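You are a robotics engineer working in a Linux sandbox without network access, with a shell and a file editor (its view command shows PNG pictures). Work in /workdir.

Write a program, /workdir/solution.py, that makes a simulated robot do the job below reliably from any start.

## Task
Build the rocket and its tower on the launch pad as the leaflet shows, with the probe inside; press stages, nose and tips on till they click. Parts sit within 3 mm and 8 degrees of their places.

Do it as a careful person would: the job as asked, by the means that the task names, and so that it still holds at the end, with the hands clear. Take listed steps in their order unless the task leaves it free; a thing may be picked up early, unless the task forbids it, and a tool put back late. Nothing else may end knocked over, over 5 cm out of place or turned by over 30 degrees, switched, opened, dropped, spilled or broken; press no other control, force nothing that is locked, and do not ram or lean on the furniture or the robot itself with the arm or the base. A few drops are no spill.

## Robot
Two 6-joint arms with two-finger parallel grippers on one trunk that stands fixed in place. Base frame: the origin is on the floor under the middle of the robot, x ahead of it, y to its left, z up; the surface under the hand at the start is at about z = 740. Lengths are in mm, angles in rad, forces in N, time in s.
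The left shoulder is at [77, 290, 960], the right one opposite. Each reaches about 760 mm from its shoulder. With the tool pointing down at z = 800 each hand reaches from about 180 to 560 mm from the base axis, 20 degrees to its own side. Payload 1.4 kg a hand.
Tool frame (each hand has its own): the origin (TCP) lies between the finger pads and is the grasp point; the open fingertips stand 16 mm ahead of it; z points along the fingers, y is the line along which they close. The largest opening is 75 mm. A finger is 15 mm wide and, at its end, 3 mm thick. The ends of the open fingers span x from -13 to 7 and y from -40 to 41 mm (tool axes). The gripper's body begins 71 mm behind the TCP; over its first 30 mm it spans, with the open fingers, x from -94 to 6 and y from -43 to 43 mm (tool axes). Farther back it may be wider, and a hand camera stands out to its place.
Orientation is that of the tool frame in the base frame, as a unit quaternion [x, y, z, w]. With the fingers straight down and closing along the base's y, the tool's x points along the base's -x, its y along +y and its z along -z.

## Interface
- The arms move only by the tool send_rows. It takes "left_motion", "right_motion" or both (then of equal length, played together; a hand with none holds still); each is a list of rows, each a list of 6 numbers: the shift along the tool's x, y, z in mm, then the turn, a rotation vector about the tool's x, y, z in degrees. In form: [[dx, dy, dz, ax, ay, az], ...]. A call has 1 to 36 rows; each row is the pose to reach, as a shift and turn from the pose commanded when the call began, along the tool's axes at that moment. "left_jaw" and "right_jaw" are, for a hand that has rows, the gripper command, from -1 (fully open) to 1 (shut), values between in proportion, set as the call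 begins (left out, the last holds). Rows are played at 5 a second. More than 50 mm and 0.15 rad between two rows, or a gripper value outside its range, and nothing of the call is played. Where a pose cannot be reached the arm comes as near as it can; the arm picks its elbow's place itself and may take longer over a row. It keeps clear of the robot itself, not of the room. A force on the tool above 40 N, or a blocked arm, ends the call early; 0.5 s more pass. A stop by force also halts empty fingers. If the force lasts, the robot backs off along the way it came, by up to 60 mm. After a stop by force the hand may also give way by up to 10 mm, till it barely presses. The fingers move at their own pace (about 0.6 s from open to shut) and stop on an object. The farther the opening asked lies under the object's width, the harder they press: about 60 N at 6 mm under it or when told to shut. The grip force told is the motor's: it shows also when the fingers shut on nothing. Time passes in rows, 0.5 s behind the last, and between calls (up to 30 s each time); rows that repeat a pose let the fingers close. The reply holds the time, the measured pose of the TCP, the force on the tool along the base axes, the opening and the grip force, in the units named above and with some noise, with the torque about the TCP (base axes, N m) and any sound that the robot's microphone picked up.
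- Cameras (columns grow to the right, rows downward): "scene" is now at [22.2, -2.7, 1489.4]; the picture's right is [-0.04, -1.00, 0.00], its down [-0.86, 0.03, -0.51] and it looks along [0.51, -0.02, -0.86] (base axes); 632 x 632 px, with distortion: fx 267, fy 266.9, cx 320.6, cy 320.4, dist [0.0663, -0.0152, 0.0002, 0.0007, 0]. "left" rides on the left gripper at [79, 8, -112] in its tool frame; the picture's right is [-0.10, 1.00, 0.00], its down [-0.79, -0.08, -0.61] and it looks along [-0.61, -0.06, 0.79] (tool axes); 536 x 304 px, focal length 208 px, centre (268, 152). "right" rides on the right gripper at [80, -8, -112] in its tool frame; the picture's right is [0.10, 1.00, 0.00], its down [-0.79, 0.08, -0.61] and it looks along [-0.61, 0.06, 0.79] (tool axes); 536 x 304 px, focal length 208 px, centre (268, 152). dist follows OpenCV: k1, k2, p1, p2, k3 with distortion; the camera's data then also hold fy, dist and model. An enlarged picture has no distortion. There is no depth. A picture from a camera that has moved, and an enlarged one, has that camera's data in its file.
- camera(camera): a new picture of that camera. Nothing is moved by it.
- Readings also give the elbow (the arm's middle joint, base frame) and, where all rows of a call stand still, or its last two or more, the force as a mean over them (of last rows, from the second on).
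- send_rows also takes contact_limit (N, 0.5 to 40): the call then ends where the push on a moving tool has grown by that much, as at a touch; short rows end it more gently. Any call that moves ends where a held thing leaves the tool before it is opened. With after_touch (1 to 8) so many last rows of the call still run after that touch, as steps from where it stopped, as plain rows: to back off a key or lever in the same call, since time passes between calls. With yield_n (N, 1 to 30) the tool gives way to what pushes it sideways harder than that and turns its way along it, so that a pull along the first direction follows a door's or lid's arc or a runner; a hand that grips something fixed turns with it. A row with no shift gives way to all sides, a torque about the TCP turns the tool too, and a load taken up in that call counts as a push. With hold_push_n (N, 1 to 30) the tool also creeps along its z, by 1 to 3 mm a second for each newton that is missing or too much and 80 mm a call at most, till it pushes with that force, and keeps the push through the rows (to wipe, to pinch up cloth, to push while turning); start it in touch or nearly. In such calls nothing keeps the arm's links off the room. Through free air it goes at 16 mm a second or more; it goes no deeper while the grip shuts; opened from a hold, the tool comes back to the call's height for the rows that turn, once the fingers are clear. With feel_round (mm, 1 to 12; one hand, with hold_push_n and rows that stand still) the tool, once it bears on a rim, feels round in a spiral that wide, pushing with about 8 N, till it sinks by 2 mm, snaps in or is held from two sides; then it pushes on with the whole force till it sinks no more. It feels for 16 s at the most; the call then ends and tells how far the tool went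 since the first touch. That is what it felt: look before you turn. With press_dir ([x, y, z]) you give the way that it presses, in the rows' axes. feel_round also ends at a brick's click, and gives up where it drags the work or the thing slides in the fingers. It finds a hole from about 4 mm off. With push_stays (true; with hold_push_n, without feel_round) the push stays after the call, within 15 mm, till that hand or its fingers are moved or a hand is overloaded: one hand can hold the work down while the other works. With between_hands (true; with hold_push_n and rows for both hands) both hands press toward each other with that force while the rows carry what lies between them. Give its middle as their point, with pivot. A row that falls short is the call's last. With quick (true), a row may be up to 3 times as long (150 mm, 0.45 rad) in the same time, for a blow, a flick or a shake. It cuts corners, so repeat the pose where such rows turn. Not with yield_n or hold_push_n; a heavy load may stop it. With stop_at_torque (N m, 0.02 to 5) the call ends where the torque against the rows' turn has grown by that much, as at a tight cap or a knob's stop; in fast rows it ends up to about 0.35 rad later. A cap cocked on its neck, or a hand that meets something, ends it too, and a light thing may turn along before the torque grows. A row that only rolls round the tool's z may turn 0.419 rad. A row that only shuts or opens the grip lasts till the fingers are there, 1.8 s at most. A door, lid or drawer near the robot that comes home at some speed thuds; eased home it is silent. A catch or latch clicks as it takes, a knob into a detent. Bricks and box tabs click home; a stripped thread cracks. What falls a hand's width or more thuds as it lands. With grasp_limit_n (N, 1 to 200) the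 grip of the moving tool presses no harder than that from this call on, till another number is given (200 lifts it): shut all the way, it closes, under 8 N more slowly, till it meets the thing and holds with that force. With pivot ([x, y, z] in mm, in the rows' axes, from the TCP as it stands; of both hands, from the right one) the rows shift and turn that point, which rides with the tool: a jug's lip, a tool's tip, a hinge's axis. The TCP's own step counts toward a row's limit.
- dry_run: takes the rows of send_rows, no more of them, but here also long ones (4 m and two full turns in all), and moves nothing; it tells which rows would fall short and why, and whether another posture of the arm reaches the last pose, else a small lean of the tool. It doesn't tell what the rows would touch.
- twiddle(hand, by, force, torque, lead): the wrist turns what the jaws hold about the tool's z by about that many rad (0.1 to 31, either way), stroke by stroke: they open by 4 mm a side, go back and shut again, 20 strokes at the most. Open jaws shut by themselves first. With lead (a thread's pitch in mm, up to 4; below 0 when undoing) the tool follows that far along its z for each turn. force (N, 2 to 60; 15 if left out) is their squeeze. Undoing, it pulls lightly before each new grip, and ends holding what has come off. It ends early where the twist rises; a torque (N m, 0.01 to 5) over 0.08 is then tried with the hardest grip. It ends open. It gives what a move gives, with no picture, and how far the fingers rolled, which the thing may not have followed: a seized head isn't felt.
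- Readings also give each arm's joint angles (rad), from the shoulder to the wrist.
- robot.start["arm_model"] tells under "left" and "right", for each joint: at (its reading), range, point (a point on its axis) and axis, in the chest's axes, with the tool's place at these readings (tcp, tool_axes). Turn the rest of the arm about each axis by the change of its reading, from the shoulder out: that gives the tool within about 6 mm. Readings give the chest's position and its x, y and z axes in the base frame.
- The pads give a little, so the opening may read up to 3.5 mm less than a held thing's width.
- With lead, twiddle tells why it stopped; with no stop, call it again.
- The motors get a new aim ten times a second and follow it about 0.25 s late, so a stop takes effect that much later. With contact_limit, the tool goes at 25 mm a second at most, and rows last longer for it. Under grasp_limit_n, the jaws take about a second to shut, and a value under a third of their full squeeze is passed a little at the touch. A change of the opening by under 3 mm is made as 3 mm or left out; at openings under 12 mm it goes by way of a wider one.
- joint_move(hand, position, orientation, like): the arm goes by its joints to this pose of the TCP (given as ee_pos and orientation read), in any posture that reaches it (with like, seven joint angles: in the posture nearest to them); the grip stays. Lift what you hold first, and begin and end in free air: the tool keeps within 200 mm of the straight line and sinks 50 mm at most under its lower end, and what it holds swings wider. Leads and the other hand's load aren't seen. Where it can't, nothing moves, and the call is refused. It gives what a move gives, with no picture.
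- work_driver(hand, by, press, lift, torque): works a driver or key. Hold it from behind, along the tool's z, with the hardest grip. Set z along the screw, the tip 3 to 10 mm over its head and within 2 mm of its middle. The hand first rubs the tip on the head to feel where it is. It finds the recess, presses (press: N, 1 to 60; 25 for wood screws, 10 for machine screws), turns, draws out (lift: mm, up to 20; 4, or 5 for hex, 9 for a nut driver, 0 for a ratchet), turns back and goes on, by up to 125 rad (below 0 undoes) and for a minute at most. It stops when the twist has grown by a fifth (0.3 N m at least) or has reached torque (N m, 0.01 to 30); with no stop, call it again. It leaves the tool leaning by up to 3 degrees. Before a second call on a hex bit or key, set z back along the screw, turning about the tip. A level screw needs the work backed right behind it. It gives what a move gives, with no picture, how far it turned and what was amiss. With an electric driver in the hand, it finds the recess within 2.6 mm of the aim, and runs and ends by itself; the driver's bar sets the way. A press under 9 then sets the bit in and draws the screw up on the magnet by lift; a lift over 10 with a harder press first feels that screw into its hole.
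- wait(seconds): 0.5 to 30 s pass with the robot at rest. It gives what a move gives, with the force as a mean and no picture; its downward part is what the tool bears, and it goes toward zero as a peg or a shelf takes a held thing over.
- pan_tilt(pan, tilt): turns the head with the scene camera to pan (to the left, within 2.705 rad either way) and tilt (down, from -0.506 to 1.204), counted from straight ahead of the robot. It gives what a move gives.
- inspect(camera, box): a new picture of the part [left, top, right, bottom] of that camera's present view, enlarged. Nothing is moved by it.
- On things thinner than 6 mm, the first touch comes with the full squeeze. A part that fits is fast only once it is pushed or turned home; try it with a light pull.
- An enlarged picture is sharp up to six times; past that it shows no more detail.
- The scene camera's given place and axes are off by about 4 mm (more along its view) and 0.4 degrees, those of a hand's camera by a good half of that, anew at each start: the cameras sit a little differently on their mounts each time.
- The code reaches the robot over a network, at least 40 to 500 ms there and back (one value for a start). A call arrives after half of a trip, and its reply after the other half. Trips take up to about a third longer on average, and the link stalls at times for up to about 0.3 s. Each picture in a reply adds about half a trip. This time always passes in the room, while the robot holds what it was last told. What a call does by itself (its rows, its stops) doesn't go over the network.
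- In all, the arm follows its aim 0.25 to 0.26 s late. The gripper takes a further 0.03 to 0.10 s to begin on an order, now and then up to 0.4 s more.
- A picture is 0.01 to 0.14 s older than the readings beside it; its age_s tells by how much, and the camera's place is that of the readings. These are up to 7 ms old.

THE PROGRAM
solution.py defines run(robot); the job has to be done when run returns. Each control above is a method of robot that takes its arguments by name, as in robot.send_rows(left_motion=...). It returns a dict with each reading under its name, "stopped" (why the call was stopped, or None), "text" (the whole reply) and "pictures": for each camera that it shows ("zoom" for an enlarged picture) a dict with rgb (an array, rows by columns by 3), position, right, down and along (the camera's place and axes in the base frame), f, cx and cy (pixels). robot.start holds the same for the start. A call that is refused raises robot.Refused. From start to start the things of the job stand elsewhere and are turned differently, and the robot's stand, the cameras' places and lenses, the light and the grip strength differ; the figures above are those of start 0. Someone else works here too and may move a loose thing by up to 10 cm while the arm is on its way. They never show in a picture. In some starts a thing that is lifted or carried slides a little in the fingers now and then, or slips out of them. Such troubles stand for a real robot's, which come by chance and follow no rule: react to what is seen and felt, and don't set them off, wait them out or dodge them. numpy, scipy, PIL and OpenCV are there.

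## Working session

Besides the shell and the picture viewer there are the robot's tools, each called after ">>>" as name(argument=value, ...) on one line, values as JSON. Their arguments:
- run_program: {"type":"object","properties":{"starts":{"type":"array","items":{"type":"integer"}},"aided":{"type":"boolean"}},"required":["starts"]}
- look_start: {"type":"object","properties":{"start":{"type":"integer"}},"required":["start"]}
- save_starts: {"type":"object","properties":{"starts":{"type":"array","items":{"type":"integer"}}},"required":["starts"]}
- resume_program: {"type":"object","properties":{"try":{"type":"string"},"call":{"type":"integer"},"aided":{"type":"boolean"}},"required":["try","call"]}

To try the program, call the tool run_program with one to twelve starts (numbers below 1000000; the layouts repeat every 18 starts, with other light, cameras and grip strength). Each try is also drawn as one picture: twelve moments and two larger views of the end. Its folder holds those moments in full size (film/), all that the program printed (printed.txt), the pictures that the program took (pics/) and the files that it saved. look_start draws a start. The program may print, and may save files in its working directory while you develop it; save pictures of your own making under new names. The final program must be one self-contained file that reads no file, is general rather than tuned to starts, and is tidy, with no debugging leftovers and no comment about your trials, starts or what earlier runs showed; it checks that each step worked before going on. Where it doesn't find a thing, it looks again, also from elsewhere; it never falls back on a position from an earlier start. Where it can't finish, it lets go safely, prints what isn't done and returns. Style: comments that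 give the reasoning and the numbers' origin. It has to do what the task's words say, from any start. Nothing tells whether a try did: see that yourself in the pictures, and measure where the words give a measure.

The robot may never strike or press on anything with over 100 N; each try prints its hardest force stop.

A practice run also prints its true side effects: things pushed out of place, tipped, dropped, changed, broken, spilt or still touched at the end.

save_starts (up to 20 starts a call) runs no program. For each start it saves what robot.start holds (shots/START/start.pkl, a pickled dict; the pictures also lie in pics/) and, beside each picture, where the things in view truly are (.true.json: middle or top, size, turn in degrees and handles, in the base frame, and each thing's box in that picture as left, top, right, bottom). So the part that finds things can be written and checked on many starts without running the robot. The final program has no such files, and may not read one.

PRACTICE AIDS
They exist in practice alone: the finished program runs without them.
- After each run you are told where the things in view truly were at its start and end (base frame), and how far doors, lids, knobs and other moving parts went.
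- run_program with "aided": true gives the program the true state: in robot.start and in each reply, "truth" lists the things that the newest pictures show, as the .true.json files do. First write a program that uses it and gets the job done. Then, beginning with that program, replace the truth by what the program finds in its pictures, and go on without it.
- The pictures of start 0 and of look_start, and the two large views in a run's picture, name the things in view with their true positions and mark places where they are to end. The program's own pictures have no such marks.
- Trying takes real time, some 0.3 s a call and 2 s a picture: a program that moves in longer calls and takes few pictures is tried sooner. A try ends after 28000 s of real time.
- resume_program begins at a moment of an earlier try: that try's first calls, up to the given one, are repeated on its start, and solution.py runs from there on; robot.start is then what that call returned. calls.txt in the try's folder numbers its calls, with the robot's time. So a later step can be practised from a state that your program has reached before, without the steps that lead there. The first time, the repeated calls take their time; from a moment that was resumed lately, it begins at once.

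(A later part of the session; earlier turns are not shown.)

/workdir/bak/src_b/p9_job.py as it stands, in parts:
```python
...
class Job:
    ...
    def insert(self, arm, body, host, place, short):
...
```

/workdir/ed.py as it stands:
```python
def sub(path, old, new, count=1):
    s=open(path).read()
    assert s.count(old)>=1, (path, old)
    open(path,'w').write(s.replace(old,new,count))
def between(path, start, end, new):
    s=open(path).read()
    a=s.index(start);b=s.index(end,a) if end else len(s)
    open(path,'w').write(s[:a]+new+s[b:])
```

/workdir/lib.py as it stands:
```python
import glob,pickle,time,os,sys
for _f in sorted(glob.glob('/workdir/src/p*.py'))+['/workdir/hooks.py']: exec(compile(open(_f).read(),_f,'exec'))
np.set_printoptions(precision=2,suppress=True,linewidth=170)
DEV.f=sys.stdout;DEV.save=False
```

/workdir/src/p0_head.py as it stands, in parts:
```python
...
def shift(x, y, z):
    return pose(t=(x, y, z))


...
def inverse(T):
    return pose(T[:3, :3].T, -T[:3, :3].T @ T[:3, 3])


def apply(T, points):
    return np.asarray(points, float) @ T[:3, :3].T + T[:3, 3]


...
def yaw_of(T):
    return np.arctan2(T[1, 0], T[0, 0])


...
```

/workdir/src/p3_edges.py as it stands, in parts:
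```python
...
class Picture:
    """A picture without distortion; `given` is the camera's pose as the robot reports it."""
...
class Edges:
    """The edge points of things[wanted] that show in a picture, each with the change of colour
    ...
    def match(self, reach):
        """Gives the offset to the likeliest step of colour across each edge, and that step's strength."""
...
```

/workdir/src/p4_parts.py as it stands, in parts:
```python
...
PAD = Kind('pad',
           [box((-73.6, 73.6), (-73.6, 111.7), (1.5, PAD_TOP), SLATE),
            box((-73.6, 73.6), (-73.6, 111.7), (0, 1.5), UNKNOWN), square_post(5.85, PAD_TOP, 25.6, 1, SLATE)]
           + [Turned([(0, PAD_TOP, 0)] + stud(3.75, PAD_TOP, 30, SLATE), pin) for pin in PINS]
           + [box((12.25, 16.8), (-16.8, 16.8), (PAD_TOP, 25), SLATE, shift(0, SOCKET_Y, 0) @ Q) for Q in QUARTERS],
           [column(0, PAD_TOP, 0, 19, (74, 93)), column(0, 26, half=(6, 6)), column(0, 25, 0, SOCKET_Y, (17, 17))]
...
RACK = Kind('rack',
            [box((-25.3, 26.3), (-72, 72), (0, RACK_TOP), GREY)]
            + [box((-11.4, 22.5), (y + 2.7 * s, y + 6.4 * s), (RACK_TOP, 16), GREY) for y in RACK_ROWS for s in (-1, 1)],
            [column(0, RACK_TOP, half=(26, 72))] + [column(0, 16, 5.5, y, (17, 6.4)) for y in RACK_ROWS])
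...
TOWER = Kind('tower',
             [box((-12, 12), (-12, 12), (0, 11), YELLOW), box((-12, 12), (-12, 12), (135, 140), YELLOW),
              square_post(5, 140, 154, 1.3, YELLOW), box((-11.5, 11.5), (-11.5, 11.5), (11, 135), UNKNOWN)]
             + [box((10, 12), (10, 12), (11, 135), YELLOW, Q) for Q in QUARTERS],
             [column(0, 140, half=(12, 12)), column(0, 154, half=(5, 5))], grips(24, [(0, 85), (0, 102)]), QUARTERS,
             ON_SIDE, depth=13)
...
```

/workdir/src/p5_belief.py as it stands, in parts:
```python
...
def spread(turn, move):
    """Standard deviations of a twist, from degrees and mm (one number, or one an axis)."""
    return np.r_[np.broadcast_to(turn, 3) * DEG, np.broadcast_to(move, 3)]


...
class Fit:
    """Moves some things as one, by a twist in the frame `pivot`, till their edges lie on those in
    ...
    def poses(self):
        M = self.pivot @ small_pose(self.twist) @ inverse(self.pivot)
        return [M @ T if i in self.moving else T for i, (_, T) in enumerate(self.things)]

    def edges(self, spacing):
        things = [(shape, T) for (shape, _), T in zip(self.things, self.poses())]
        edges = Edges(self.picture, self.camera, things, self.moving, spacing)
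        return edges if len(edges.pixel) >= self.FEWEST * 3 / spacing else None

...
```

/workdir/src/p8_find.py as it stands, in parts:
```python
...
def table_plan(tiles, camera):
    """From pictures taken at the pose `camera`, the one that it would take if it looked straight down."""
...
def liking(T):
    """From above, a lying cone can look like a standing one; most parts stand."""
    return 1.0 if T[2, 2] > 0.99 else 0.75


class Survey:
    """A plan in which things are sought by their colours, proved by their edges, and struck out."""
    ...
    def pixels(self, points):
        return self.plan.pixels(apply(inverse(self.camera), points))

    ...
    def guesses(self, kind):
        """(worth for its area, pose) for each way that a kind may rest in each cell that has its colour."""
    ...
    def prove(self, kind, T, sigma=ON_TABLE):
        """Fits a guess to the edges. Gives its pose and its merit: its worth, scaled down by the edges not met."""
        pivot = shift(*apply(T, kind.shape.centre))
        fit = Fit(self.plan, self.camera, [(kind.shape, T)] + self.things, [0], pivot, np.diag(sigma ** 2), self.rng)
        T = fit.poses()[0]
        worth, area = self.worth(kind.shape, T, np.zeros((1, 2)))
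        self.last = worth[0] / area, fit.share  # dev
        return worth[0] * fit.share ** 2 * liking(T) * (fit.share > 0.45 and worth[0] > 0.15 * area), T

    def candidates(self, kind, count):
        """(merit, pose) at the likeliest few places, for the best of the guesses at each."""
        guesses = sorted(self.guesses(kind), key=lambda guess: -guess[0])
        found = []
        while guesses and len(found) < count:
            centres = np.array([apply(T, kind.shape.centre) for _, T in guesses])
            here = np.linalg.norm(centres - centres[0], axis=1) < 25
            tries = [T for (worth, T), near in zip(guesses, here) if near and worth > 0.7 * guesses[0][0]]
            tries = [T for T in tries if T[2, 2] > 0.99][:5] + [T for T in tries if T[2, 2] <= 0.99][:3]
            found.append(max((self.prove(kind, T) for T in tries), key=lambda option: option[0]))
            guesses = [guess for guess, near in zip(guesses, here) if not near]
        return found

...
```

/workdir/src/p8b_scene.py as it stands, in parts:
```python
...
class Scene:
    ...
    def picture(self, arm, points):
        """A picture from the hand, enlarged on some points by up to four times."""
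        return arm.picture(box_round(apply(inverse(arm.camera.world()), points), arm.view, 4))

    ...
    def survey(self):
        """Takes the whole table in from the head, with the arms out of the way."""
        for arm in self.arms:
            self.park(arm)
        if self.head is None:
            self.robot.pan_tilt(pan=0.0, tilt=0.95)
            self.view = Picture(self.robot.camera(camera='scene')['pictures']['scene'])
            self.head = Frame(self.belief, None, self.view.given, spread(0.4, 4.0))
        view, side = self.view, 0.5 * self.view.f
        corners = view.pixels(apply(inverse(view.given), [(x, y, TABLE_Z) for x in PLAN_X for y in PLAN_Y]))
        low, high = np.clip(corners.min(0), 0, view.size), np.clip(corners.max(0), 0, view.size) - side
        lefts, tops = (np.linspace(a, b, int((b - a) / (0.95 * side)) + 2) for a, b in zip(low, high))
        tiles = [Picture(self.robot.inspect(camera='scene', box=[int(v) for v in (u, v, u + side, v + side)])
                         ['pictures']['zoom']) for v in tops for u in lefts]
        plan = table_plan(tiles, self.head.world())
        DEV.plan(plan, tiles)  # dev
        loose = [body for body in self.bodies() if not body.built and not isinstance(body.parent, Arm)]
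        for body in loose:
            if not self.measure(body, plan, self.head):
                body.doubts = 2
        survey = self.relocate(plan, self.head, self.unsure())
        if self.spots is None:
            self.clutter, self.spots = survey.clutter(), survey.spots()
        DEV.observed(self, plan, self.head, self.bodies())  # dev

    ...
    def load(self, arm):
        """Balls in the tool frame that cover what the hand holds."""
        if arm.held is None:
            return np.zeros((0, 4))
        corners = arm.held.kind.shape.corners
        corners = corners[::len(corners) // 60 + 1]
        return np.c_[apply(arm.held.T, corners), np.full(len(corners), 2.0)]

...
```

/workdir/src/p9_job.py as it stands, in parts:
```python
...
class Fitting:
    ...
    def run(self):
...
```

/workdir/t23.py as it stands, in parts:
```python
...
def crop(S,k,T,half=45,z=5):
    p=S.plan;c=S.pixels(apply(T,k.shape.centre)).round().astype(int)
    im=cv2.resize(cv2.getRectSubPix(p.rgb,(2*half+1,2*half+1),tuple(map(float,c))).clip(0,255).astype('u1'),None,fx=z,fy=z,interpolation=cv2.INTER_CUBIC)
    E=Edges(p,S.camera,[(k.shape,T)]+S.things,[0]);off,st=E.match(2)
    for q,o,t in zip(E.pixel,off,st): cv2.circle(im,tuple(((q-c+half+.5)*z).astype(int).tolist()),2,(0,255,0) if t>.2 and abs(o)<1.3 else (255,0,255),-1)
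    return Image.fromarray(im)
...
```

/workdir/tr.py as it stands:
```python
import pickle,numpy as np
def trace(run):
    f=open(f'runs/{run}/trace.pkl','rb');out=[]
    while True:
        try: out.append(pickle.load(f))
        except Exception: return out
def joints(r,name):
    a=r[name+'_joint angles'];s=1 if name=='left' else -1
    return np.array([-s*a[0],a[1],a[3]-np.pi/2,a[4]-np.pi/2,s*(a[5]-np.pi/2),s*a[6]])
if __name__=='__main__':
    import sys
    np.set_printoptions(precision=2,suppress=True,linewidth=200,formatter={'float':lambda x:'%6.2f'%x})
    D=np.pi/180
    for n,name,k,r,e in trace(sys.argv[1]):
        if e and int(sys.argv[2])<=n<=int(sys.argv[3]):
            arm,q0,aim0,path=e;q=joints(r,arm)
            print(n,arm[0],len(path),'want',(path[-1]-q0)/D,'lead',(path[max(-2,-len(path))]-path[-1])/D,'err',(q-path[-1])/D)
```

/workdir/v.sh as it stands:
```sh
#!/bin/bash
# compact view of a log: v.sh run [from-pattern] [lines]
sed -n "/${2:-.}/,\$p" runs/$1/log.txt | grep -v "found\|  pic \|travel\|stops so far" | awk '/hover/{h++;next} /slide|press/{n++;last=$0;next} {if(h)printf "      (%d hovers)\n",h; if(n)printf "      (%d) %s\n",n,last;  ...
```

```bash
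cd /workdir; sed -n '60,162p' src/p3_edges.py; sed -n '/^class Fit/,$p' src/p5_belief.py
```

```text
def summit(s, values, k):
    """For each row of values over s: where the parabola through those round the k-th has its top."""
    a, b, c = (values[np.arange(len(k)), k + j] for j in (-1, 0, 1))
    return s[k] + (s[1] - s[0]) * np.clip(0.5 * (a - c) / (a - 2 * b + c - 1e-9), -0.5, 0.5)


class Edges:
    """The edge points of things[wanted] that show in a picture, each with the change of colour
    that is expected across it. Rays cast just to both sides of a point tell both."""

    def __init__(self, picture, camera, things, wanted, spacing=3.0):
        eye, to_camera = camera[:3, 3], inverse(camera)
        found = [(np.zeros((0, 3)),) * 2 + (np.zeros(0, int),) * 2]
        for i in wanted:
            shape, T = things[i]
            centre = apply(to_camera @ T, shape.centre)
            reach = 2 * picture.f * shape.radius / max(centre[2] - shape.radius, 1)
            if centre[2] > -shape.radius and picture.inside(picture.pixels(centre), -reach):
                points, along = shape.edges(apply(inverse(T), eye))
                every = int(spacing * np.linalg.norm(centre) / picture.f / EDGE_STEP) + 1
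                index = np.arange(0, len(points), every)
                found.append((points[index], along[index], np.full(len(index), i), index))
        self.picture = picture
        self.points, self.along, self.owner, self.index = (np.concatenate(part) for part in zip(*found))
        self.place(camera, [T for _, T in things])
        self.keep((self.seen[:, 2] > 25) & picture.inside(self.pixel, 2))

        distance = np.linalg.norm(self.seen, axis=1)
        aside = np.maximum(1.2, 0.3 * picture.f / distance)[:, None] * self.normal
        rays = picture.rays(np.vstack([self.pixel - aside, self.pixel + aside])) @ camera[:3, :3].T
        depth, which, colour, rgb = (a.reshape(2, len(distance), *a.shape[1:]) for a in cast(things, eye, rays))
        slack = 1.0 + 7.0 * distance / picture.f + 0.02 * distance
        own = (which == self.owner) & (np.abs(depth - distance) < slack)
        # Either side may be lit more or less than expected, so a change of hue counts more than one of brightness.
        values, vectors = np.linalg.eigh(np.eye(3) + np.einsum('kni,knj->nij', rgb, rgb) / 85 ** 2)
        self.whiten = vectors / np.sqrt(values)[:, None]
        self.contrast = np.einsum('nc,ncd->nd', rgb[1] - rgb[0], self.whiten)
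        # How surely each would show: a crease between faces of one colour is lost in the hand's shadow.
        self.clear = np.minimum(np.linalg.norm(self.contrast, axis=1), 50) * np.where(colour[0] == colour[1], 0.25, 1)
        self.outward = own[0] * 1.0 - own[1]
        self.keep(own.any(0) & (depth > distance - slack).all(0) & (colour > GLINT).all(0)
                  & (np.linalg.norm(rgb[1] - rgb[0], axis=1) > 20))

    def keep(self, mask):
        for name, value in list(vars(self).items()):
            if isinstance(value, np.ndarray):
                setattr(self, name, value[mask])

    def place(self, camera, poses):
        """Projects the points for these poses of the camera and the things."""
        T = (inverse(camera) @ np.array(poses))[self.owner]
        self.seen = np.einsum('nij,nj->ni', T[:, :3, :3], self.points) + T[:, :3, 3]
        ahead = self.seen + 0.1 * np.einsum('nij,nj->ni', T[:, :3, :3], self.along)
        self.pixel = self.picture.pixels(self.seen)
        self.normal = unit(self.picture.pixels(ahead) - self.pixel)[:, ::-1] * [-1, 1]

    def jacobian(self):
        """Pixels across the edge for a twist of its thing, taken in the camera's frame."""
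        n, p = self.normal, self.seen
        g = np.c_[n, -(n * p[:, :2]).sum(1) / p[:, 2]] * self.picture.f / p[:, 2:]
        return np.c_[np.cross(p, g), g]

    def strength(self, change):
        """How much (n, m, 3) changes of colour look like the expected ones, from 0 to 1."""
        size = np.linalg.norm(self.contrast, axis=1)[:, None]
        along = np.maximum(np.einsum('nmc,nc->nm', change, self.contrast) / size, 0)
        alike = along / (np.linalg.norm(change, axis=2) + 0.5)
        return along * alike ** 2 / (along + 0.25 * size + 2)

    def changes(self, reach):
        """Offsets across each edge to `reach` px and a step more, and the changes of colour (n, m, 3) there."""
        step = 0.5 if reach <= 4 else 1.0 if reach <= 10 else 2.0
        s = np.arange(-int(reach / step) - 3, int(reach / step) + 4) * step
        line = self.pixel[:, None] + s[:, None] * self.normal[:, None]
        tangent = max(1.0, step) * (self.normal[:, ::-1] * [1, -1])[:, None]
        colour = sum(self.picture.sample(line + k * tangent, max(0.6, step * 0.7)) for k in (-1, 0, 1)) / 3
        return s[2:-2], (colour[:, 4:] - colour[:, :-4]) @ self.whiten * self.picture.inside(line[:, 2:-2], 1)[..., None]

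    def match(self, reach):
        """Gives the offset to the likeliest step of colour across each edge, and that step's strength."""
        s, change = self.changes(reach)
        steep = np.einsum('nmc,nc->nm', change, self.contrast)
        peak = (steep[:, 1:-1] >= steep[:, :-2]) & (steep[:, 1:-1] > steep[:, 2:])
        strength = self.strength(change)[:, 1:-1] * peak
        k = (strength * np.exp(-0.5 * (s[1:-1] / reach) ** 2)).argmax(1)
        offset, strength = summit(s, steep, k + 1), strength[np.arange(len(k)), k]
        if not self.picture.any_colour:
            return offset, strength
        # Gloss, or the leaflet or the floor behind a part, give other colours: there the steepest step counts a little.
        s, change = self.changes(4)
        steep = np.linalg.norm(change, axis=2)
        other = summit(s, steep, steep[:, 1:-1].argmax(1) + 1)
        use = (strength < 0.2) & (steep.max(1) > 5) & (np.abs(other) < min(reach, 3))
        return np.where(use, other, offset), np.where(use, 0.2, strength)

    def score(self, pixels, width):
        """Mean strength of the edges when they are put at (n, m, 2) pixels, for each of the m."""
        aside = width * self.normal[:, None]
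        blur = max(0.6, round(0.6 * width, 1))
        change = self.picture.sample(pixels + aside, blur) - self.picture.sample(pixels - aside, blur)
        return (self.strength(change @ self.whiten) * self.picture.inside(pixels)).mean(0)


class Fit:
    """Moves some things as one, by a twist in the frame `pivot`, till their edges lie on those in
    a picture. `prior` is the twist's covariance. `share` is the part of the edges that is met."""

    FEWEST = 12     # edge points under which a picture tells nothing

    def __init__(self, picture, camera, things, moving, pivot, prior, rng):
        self.picture, self.camera, self.things, self.moving, self.pivot = picture, camera, things, moving, pivot
        self.twist, self.information = np.zeros(6), np.zeros((6, 6))
        self.share = self.count = 0
        values, vectors = np.linalg.eigh(prior)
        self.root = vectors * np.sqrt(np.maximum(values, 1e-14))    # twist = root @ (unit normal numbers)
        self.normal_twist = np.zeros(6)
        edges = self.edges(3.0)
        if edges is not None and self.blur(edges) > 1.5:
            self.search(rng)
            edges = self.edges(3.0)
        if edges is not None:
            self.refine(edges)

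    def poses(self):
        M = self.pivot @ small_pose(self.twist) @ inverse(self.pivot)
        return [M @ T if i in self.moving else T for i, (_, T) in enumerate(self.things)]

    def edges(self, spacing):
        things = [(shape, T) for (shape, _), T in zip(self.things, self.poses())]
        edges = Edges(self.picture, self.camera, things, self.moving, spacing)
        return edges if len(edges.pixel) >= self.FEWEST * 3 / spacing else None

    def slopes(self, edges):
        return edges.jacobian() @ adjoint(inverse(self.camera) @ self.pivot) @ self.root

    def blur(self, edges):
        """How far (px) the edges may be off."""
        return np.sqrt((self.slopes(edges) ** 2).sum(1).mean())

    def search(self, rng):
        """Draws poses from the prior, then ever closer round the best ones."""
        edges = self.edges(5.0)
        if edges is None:
            return
        edges.keep(rng.permutation(len(edges.pixel))[:160])
        local = apply(inverse(self.pivot) @ self.camera, edges.seen)
        to_camera = inverse(self.camera) @ self.pivot
        blur, scale, best = self.blur(edges), 1.3, np.zeros((1, 6))
        while True:
            draws = np.vstack([best, best[rng.integers(len(best), size=900)] + scale * rng.standard_normal((900, 6))])
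            twists = draws @ self.root.T
            moved = local @ Rotation.from_rotvec(twists[:, :3]).as_matrix().transpose(0, 2, 1) + twists[:, None, 3:]
            pixels = self.picture.pixels(apply(to_camera, moved)).transpose(1, 0, 2)
            score = edges.score(pixels, max(1.0, 0.3 * scale * blur)) - 0.004 * (draws ** 2).sum(1)
            best = draws[np.argsort(-score)[:12]]
            if scale * blur < 2.5:
                break
            scale *= 0.5
        self.normal_twist = best[0]
        self.twist = self.root @ self.normal_twist

    def refine(self, edges):
        for reach in (4, 3, 2, 2):
            edges.place(self.camera, self.poses())
            offset, strength = edges.match(reach)
            noise = max(0.45, reach / 4)
            # Neighbouring points share their errors: four of them count as one.
            weight = strength * (strength > 0.1) / (1 + (offset / noise) ** 2) ** 2 / noise ** 2 / 4
            J = edges.jacobian() @ adjoint(inverse(self.camera) @ self.pivot)
            # Blur lets a whole outline swell or shrink by half a pixel: a thin part's width tells nothing of its distance.
            swell = weight * edges.outward
            weighted = J.T * weight - np.outer(J.T @ swell, swell) / (swell @ edges.outward + 1 / 0.5 ** 2)
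            self.information = weighted @ J
            self.pull = weighted @ offset + self.information @ self.twist
            self.normal_twist = np.linalg.solve(np.eye(6) + self.root.T @ self.information @ self.root,
                                                self.root.T @ self.pull)
            self.twist = self.root @ self.normal_twist
        self.share = np.average((strength > self.picture.faintest) & (np.abs(offset) < 1.3), weights=edges.clear)
        self.count = len(offset)
        self.surprise = np.linalg.norm(self.normal_twist)

    def measurement(self, floor):
        """Information and pull, allowing for an error of `floor` in the shape itself."""
        damping = np.linalg.inv(np.eye(6) + self.information * floor ** 2)
        return damping @ self.information, damping @ self.pull
```

```bash
cd /workdir; cat > tmp/t60.py <<'E'
import sys;sys.path.insert(0,'/workdir')
from lib import *
import glob
from multiprocessing import Pool
np.set_printoptions(precision=1,suppress=True,linewidth=200)
def one(run):
    tiles=[Picture(t) for t in pickle.load(open(f'{run}/tiles.pkl','rb'))]
    cam=tiles[0].given@inverse(tiles[0].turn)
    plan=table_plan(tiles,cam)
    s=Survey(plan,np.random.default_rng(0))
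    g=sorted(s.guesses(PAD),key=lambda g:-g[0])
    out=run[5:]
    T0=[T for w,T in g[:4]]
    for sig in (3,8):
        r=[]
        for T in T0:
            m,T1=s.prove(PAD,T,spread((0.02,0.02,4),(sig,sig,0.1)));r.append((m,s.last[1],T1,T))
        m,sh,T1,T=max(r,key=lambda x:x[1])
        out+=' | %d sh %.2f moved %s yaw %.0f 2nd %.2f'%(sig,sh,(T1-T)[:2,3],np.degrees(yaw_of(T1)),max([x[1] for x in r if np.linalg.norm((x[2]-T1)[:3,3])>3],default=0))
    return out
runs=[r[:-10] for r in sorted(glob.glob('runs/03[68]*/tiles.pkl'))]
print(PAD.shape.radius,RACK.shape.radius,TOWER.shape.radius)
with Pool(4) as p:
    for o in p.map(one,runs): print(o)
E
nproc; OMP_NUM_THREADS=1 timeout 500 python3 tmp/t60.py
```

```text
2
119.77272320191234 77.40019505827017 79.34795495128583
036_start54 | 3 sh 0.57 moved [-1.5  1.2] yaw 0 2nd 0.52 | 8 sh 0.58 moved [-1.7 12.9] yaw 0 2nd 0.53
036_start55 | 3 sh 0.77 moved [2.4 2. ] yaw -0 2nd 0.72 | 8 sh 0.78 moved [2.4 2. ] yaw -0 2nd 0.72
036_start57 | 3 sh 0.78 moved [-3.8  4.6] yaw 0 2nd 0.67 | 8 sh 0.85 moved [-0.8  4. ] yaw 0 2nd 0.72
036_start58 | 3 sh 0.89 moved [ 1.3 -4.6] yaw 0 2nd 0.87 | 8 sh 0.92 moved [10.2  6.3] yaw -0 2nd 0.87
036_start59 | 3 sh 0.57 moved [ 5.7 -1.7] yaw -0 2nd 0.41 | 8 sh 0.71 moved [ 6.3 -2. ] yaw 0 2nd 0.36
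036_start60 | 3 sh 0.70 moved [6.6 2.8] yaw -1 2nd 0.67 | 8 sh 0.71 moved [6.6 2.9] yaw -1 2nd 0.67
036_start65 | 3 sh 0.60 moved [-0.8  2. ] yaw -0 2nd 0.27 | 8 sh 0.60 moved [-0.9  6. ] yaw -0 2nd 0.27
036_start66 | 3 sh 0.72 moved [-4.3 -1.2] yaw -0 2nd 0.66 | 8 sh 0.72 moved [-4.3 -1.1] yaw -0 2nd 0.67
038_start56 | 3 sh 0.74 moved [-2.6  4.2] yaw 0 2nd 0.68 | 8 sh 0.74 moved [-2.6  4.2] yaw 0 2nd 0.68
038_start61 | 3 sh 0.90 moved [2.1 3. ] yaw 0 2nd 0.75 | 8 sh 0.86 moved [10.8  2.4] yaw 0 2nd 0.76
038_start62 | 3 sh 0.80 moved [6.2 2.7] yaw 0 2nd 0.74 | 8 sh 0.80 moved [1.3 3.6] yaw 0 2nd 0.74
038_start63 | 3 sh 0.77 moved [-1.8  4.5] yaw -1 2nd 0.72 | 8 sh 0.77 moved [-1.8  4.5] yaw -1 2nd 0.72
038_start64 | 3 sh 0.76 moved [-3.1  2.1] yaw -0 2nd 0.69 | 8 sh 0.76 moved [ -3.1 -21.4] yaw -0 2nd 0.68
038_start67 | 3 sh 0.42 moved [-1.1  1.1] yaw -0 2nd 0.39 | 8 sh 0.43 moved [ -1.1 -18.5] yaw -0 2nd 0.39
038_start68 | 3 sh 0.76 moved [-2.7  1.7] yaw 180 2nd 0.74 | 8 sh 0.76 moved [-2.8  1.8] yaw 180 2nd 0.73
038_start69 | 3 sh 0.73 moved [-0.6 -9.5] yaw 0 2nd 0.43 | 8 sh 0.72 moved [-1.  -9.7] yaw 0 2nd 0.44
038_start70 | 3 sh 0.82 moved [8.4 7.7] yaw -0 2nd 0.74 | 8 sh 0.82 moved [3.5 4.6] yaw -0 2nd 0.75
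038_start71 | 3 sh 0.48 moved [8.2 3.2] yaw -0 2nd 0.47 | 8 sh 0.49 moved [-3.6  3.2] yaw -0 2nd 0.47
038_start76 | 3 sh 0.98 moved [10.5  6.5] yaw -0 2nd 0.89 | 8 sh 0.97 moved [10.6  6.7] yaw -0 2nd 0.88
038_start83 | 3 sh 0.73 moved [-3.1  1.6] yaw 0 2nd 0.68 | 8 sh 0.73 moved [-3.2  5.5] yaw 0 2nd 0.67
```

```bash
cd /workdir; grep "found pad" runs/038_start68/log.txt runs/038_start71/log.txt; grep -n "PAD" src/p4_parts.py src/p1_shapes.py | head -20; cat > tmp/t61.py <<'E'
import sys;sys.path.insert(0,'/workdir')
from lib import *
ims=[]
for run in sys.argv[1:]:
    tiles=[Picture(t) for t in pickle.load(open(f'runs/{run}/tiles.pkl','rb'))]
    cam=tiles[0].given@inverse(tiles[0].turn)
    plan=table_plan(tiles,cam)
    s=Survey(plan,np.random.default_rng(0))
    g=sorted(s.guesses(PAD),key=lambda g:-g[0])
    r=[]
    for w,T in g[:4]:
        m,T1=s.prove(PAD,T,spread((0.02,0.02,4),(8,8,0.1)));r.append((s.last[1],T1))
    sh,T=max(r,key=lambda x:x[0])
    E=Edges(plan,plan.given,[(PAD.shape,T)],[0]);off,st=E.match(2.5)
    c=s.pixels(apply(T,PAD.shape.centre)[None])[0].astype(int)-[120,100]
    im=cv2.resize(plan.rgb.clip(0,255).astype('u1')[c[1]:c[1]+200,c[0]:c[0]+240],None,fx=2,fy=2,interpolation=cv2.INTER_CUBIC)
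    for p,o,t in zip(E.pixel,off,st): cv2.circle(im,tuple(np.round((p-c+.25)*2).astype(int).tolist()),1,(0,255,0) if t>.2 and abs(o)<1.3 else (255,0,255),-1)
    ims.append(im);print(run,sh,len(off))
Image.fromarray(np.hstack(ims)).save('tmp/m.png')
E
OMP_NUM_THREADS=1 python3 tmp/t61.py 038_start67 038_start68 038_start71
```

```text
runs/038_start68/log.txt:  found pad [508.93  67.36 740.01] 1.0 was -
runs/038_start71/log.txt:  found pad [566.77  64.92 740.01] 1.0 was -
src/p4_parts.py:109:PAD_TOP = 12.3
src/p4_parts.py:117:PAD = Kind('pad',
src/p4_parts.py:118:           [box((-73.6, 73.6), (-73.6, 111.7), (1.5, PAD_TOP), SLATE),
src/p4_parts.py:119:            box((-73.6, 73.6), (-73.6, 111.7), (0, 1.5), UNKNOWN), square_post(5.85, PAD_TOP, 25.6, 1, SLATE)]
src/p4_parts.py:120:           + [Turned([(0, PAD_TOP, 0)] + stud(3.75, PAD_TOP, 30, SLATE), pin) for pin in PINS]
src/p4_parts.py:121:           + [box((12.25, 16.8), (-16.8, 16.8), (PAD_TOP, 25), SLATE, shift(0, SOCKET_Y, 0) @ Q) for Q in QUARTERS],
src/p4_parts.py:122:           [column(0, PAD_TOP, 0, 19, (74, 93)), column(0, 26, half=(6, 6)), column(0, 25, 0, SOCKET_Y, (17, 17))]
src/p4_parts.py:189:STEPS = ([(TAIL, None, shift(0, 0, PAD_TOP))]
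src/p4_parts.py:191:         + [(BOOSTER, None, shift(*PINS[k], PAD_TOP)) for k in (0, 3, 1, 2)]
src/p4_parts.py:194:            (PROBE, 15, shift(0, 0, 30)), (NOSE, 15, shift(0, 0, 30)), (TOWER, None, shift(0, SOCKET_Y, PAD_TOP)),
038_start67 0.421875615655438 360
038_start68 0.7727570930590197 339
038_start71 0.4974870962645961 361
```

View /workdir/tmp/m.png

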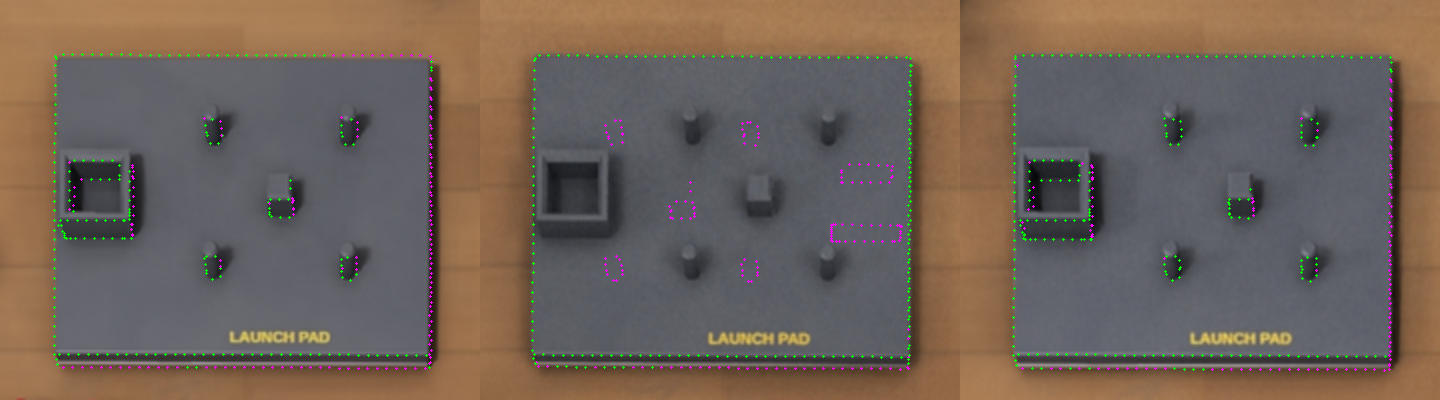

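```bash
cd /workdir; cp -r src bak/src_j; cat > tmp/e.py <<'E'
import sys;sys.path.insert(0,'/workdir')
from ed import *
sub('src/p5_belief.py',"""        self.share = np.average((strength > self.picture.faintest) & (np.abs(offset) < 1.3), weights=edges.clear)
        self.count = len(offset)
""","""        met = (strength > self.picture.faintest) & (np.abs(offset) < 1.3)
        self.share, self.plain_share, self.count = np.average(met, weights=edges.clear), met.mean(), len(met)
""")
sub('src/p5_belief.py',"self.share = self.count = 0","self.share = self.plain_share = self.count = 0")
sub('src/p5_belief.py',"""`share` is the part of the edges that is met.\"\"\"""","""`share` is the part of the edges that is met,
    each counting as clearly as it would show; in `plain_share` all count alike.\"\"\"""")
between('src/p8_find.py',"        pivot = shift(*apply(T, kind.shape.centre))\n        fit = Fit(self.plan","    def candidates","""        pivot = shift(*apply(T, kind.shape.centre))
        if kind in (PAD, RACK):
            # These are guessed at coarsely, and are so long that the camera's error along its view shows in their size.
            sigma = sigma + spread(0, (3, 3, 8))
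        fit = Fit(self.plan, self.camera, [(kind.shape, T)] + self.things, [0], pivot, np.diag(sigma ** 2), self.rng)
        ray = fit.poses()[0][:3, 3] - self.eye
        T = shift(*ray * (T[2, 3] - self.eye[2] - ray[2]) / ray[2] * (kind in (PAD, RACK))) @ fit.poses()[0]
        worth, area = self.worth(kind.shape, T, np.zeros((1, 2)))
        # Only its faint inner edges tell which way round the pad lies.
        share = fit.plain_share if kind is PAD else fit.share
        self.last = worth[0] / area, share  # dev
        return worth[0] * share ** 2 * liking(T) * (share > 0.45 and worth[0] > 0.15 * area), T

""")
sub('src/p8b_scene.py',"self.view.given, spread(0.4, 4.0))","self.view.given, spread(0.4, (4, 4, 7)))")
E
python3 tmp/e.py
cat > tmp/t60.py <<'E'
import sys;sys.path.insert(0,'/workdir')
from lib import *
import glob
from multiprocessing import Pool
np.set_printoptions(precision=1,suppress=True,linewidth=200)
def one(run):
    tiles=[Picture(t) for t in pickle.load(open(f'{run}/tiles.pkl','rb'))]
    cam=tiles[0].given@inverse(tiles[0].turn)
    plan=table_plan(tiles,cam)
    s=Survey(plan,np.random.default_rng(0))
    g=sorted(s.guesses(PAD),key=lambda g:-g[0])
    r=[]
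    for w,T in g[:5]:
        m,T1=s.prove(PAD,T);r.append((m,s.last[1],T1,T))
    m,sh,T1,T=max(r,key=lambda x:x[0])
    c=s.candidates(PAD,1)[0]
    return (run[5:],round(sh,2),round(np.degrees(yaw_of(c[1]))),round(max([x[1] for x in r if abs(yaw_of(x[2]))>1],default=0),2),round(T1[2,3],1))
runs={r.split('start')[1].split('/')[0]:r[:-10] for r in sorted(glob.glob('runs/*/tiles.pkl'))}
with Pool(2) as p: R=p.map(one,list(runs.values()))
print(len(R));print([tuple(map(float,r[1:4])) for r in sorted(R,key=lambda r:r[1]-r[3])][:14]);print(sorted(R,key=lambda r:r[1])[:5]);print({r[2] for r in R},{r[4] for r in R})
E
OMP_NUM_THREADS=1 timeout 560 python3 tmp/t60.py
```

```text
multiprocessing.pool.RemoteTraceback: 
"""
Traceback (most recent call last):
  File "/workdir/tmp/t60.py", line 7, in one
    tiles=[Picture(t) for t in pickle.load(open(f'{run}/tiles.pkl','rb'))]
           ~~~~~~~^^^
  File "/workdir/src/p3_edges.py", line 10, in __init__
    self.rgb = np.asarray(data['rgb'], np.float32)
                          ~~~~^^^^^^^
TypeError: list indices must be integers or slices, not str
"""

The above exception was the direct cause of the following exception:

Traceback (most recent call last):
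  File "/workdir/tmp/t60.py", line 19, in <module>
    with Pool(2) as p: R=p.map(one,list(runs.values()))
                         ~~~~~^^^^^^^^^^^^^^^^^^^^^^^^^
TypeError: list indices must be integers or slices, not str
```

```bash
cd /workdir; sed -i "s#glob.glob('runs/\*/tiles.pkl')#glob.glob('runs/0[123]*/tiles.pkl')#" tmp/t60.py; OMP_NUM_THREADS=1 timeout 560 python3 tmp/t60.py
```

```text
multiprocessing.pool.RemoteTraceback: 
"""
Traceback (most recent call last):
  File "/workdir/tmp/t60.py", line 7, in one
    tiles=[Picture(t) for t in pickle.load(open(f'{run}/tiles.pkl','rb'))]
           ~~~~~~~^^^
  File "/workdir/src/p3_edges.py", line 10, in __init__
    self.rgb = np.asarray(data['rgb'], np.float32)
                          ~~~~^^^^^^^
TypeError: list indices must be integers or slices, not str
"""

The above exception was the direct cause of the following exception:

Traceback (most recent call last):
  File "/workdir/tmp/t60.py", line 19, in <module>
    with Pool(2) as p: R=p.map(one,list(runs.values()))
                         ~~~~~^^^^^^^^^^^^^^^^^^^^^^^^^
TypeError: list indices must be integers or slices, not str
```

```bash
cd /workdir; ./v.sh 038_start56 "." 70
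```

```text
== step 0 pick tail left cost 0.62 lean 37 at [409. 277. 785.] seat short 0 t 241 call 28
== step 0 deliver tail left cost 0.25 lean 36 at [553. -17. 798.] seat short 0 t 263 call 39
 !! heard: thud
 !! stopped in row 7 (left hand): the held thing left the tool; the commanded pose is now the measured one
!! SETBACK the tail has slipped out
== recover []
!! SETBACK the tail is not in the hand
== recover ['tail']
== recover ['tail']
== recover ['tail']
== recover ['tail']
end 1538
```

```bash
cd /workdir; sed -i "s#glob.glob('runs/0\[123\]\*/tiles.pkl')#glob.glob('runs/0[23]*/tiles.pkl')#" tmp/t60.py; OMP_NUM_THREADS=1 timeout 560 python3 tmp/t60.py 2>&1 | tail -5; grep -v "travel\|  pic " runs/038_start56/log.txt | sed -n '18,70p' | cut -c1-140; cat tmp/t52.py
```

```text
36
[(0.8, 0.0, 0.53), (0.62, 0.0, 0.35), (0.62, 0.0, 0.35), (0.83, 0.0, 0.55), (0.81, -1.0, 0.53), (0.81, 0.0, 0.52), (0.8, 0.0, 0.51), (0.81, -1.0, 0.52), (0.79, 0.0, 0.5), (0.64, 0.0, 0.35), (0.86, 0.0, 0.56), (0.68, 0.0, 0.38), (0.82, 0.0, 0.51), (0.78, 0.0, 0.47)]
[('025_start14', np.float64(0.62), 0, np.float64(0.35), np.float64(740.0)), ('029_start49', np.float64(0.62), 0, np.float64(0.35), np.float64(740.0)), ('038_start71', np.float64(0.64), 0, np.float64(0.35), np.float64(740.0)), ('036_start65', np.float64(0.68), 0, np.float64(0.38), np.float64(740.0)), ('038_start67', np.float64(0.69), 0, np.float64(0.35), np.float64(740.0))]
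{0, -1} {np.float64(740.0)}
  found nose [623.27 388.04 764.9 ] -0.25 was -
== step 0 pick tail left cost 0.62 lean 37 at [409. 277. 785.] seat short 0 t 241 call 28
  gripped 46.9 after 2 [-1.64 -0.64  0.08  0.04  0.91 -0.24]
  lifted True [ 0.11 -0.16 -0.06  0.04 -0.08  0.01] 46.9
== step 0 deliver tail left cost 0.25 lean 36 at [553. -17. 798.] seat short 0 t 263 call 39
    !! heard: thud
    !! stopped in row 7 (left hand): the held thing left the tool; the commanded pose is now the measured one
!! SETBACK the tail has slipped out
== recover []
!! SETBACK the tail is not in the hand
== recover ['tail']
  found probe [605.13 429.93 740.  ] 1.0 was [565.68 377.32 740.  ]
  found nose [638.84 261.09 764.9 ] -0.25 was [621.71 387.27 765.05]
!! SETBACK no way is found to fit the tail
== recover ['tail']
!! SETBACK no way is found to fit the tail
== recover ['tail']
!! SETBACK no way is found to fit the tail
== recover ['tail']
!! SETBACK no way is found to fit the tail
end 1538
import sys;sys.path.insert(0,'/workdir')
from tr import *
run,a,b,name,x,y=sys.argv[1:7]
for n,nm,k,r,e in trace(run):
    if int(a)<=n<=int(b) and 'truth' in r and nm in('camera','inspect'):
        print(n,k.get('camera'),[(t['name'][-4:],[int(v) for v in t['centre']],t['tilt']) for t in r['truth'] if any(s in t['name'] for s in name.split(',')) and abs(t['centre'][0]-float(x))<32 and abs(t['centre'][1]-float(y))<32])
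```

```bash
cd /workdir; ls -S runs/038_start56/ov | head -5; python3 - <<'E'
from PIL import Image
import glob
fs=[f for f in sorted(glob.glob('/workdir/runs/038_start56/ov/*.jpg')) if Image.open(f).size[0]>1000]
print(fs)
a=Image.open(fs[0]).crop((150,50,750,550));b=Image.open(fs[1]).crop((150,50,750,550))
m=Image.new('RGB',(1200,500));m.paste(a,(0,0));m.paste(b,(600,0));m.save('/workdir/tmp/m.png')
E
```

```text
001.jpg
078.jpg
034.jpg
056.jpg
012.jpg
['/workdir/runs/038_start56/ov/001.jpg', '/workdir/runs/038_start56/ov/012.jpg', '/workdir/runs/038_start56/ov/034.jpg', '/workdir/runs/038_start56/ov/056.jpg', '/workdir/runs/038_start56/ov/078.jpg']
```

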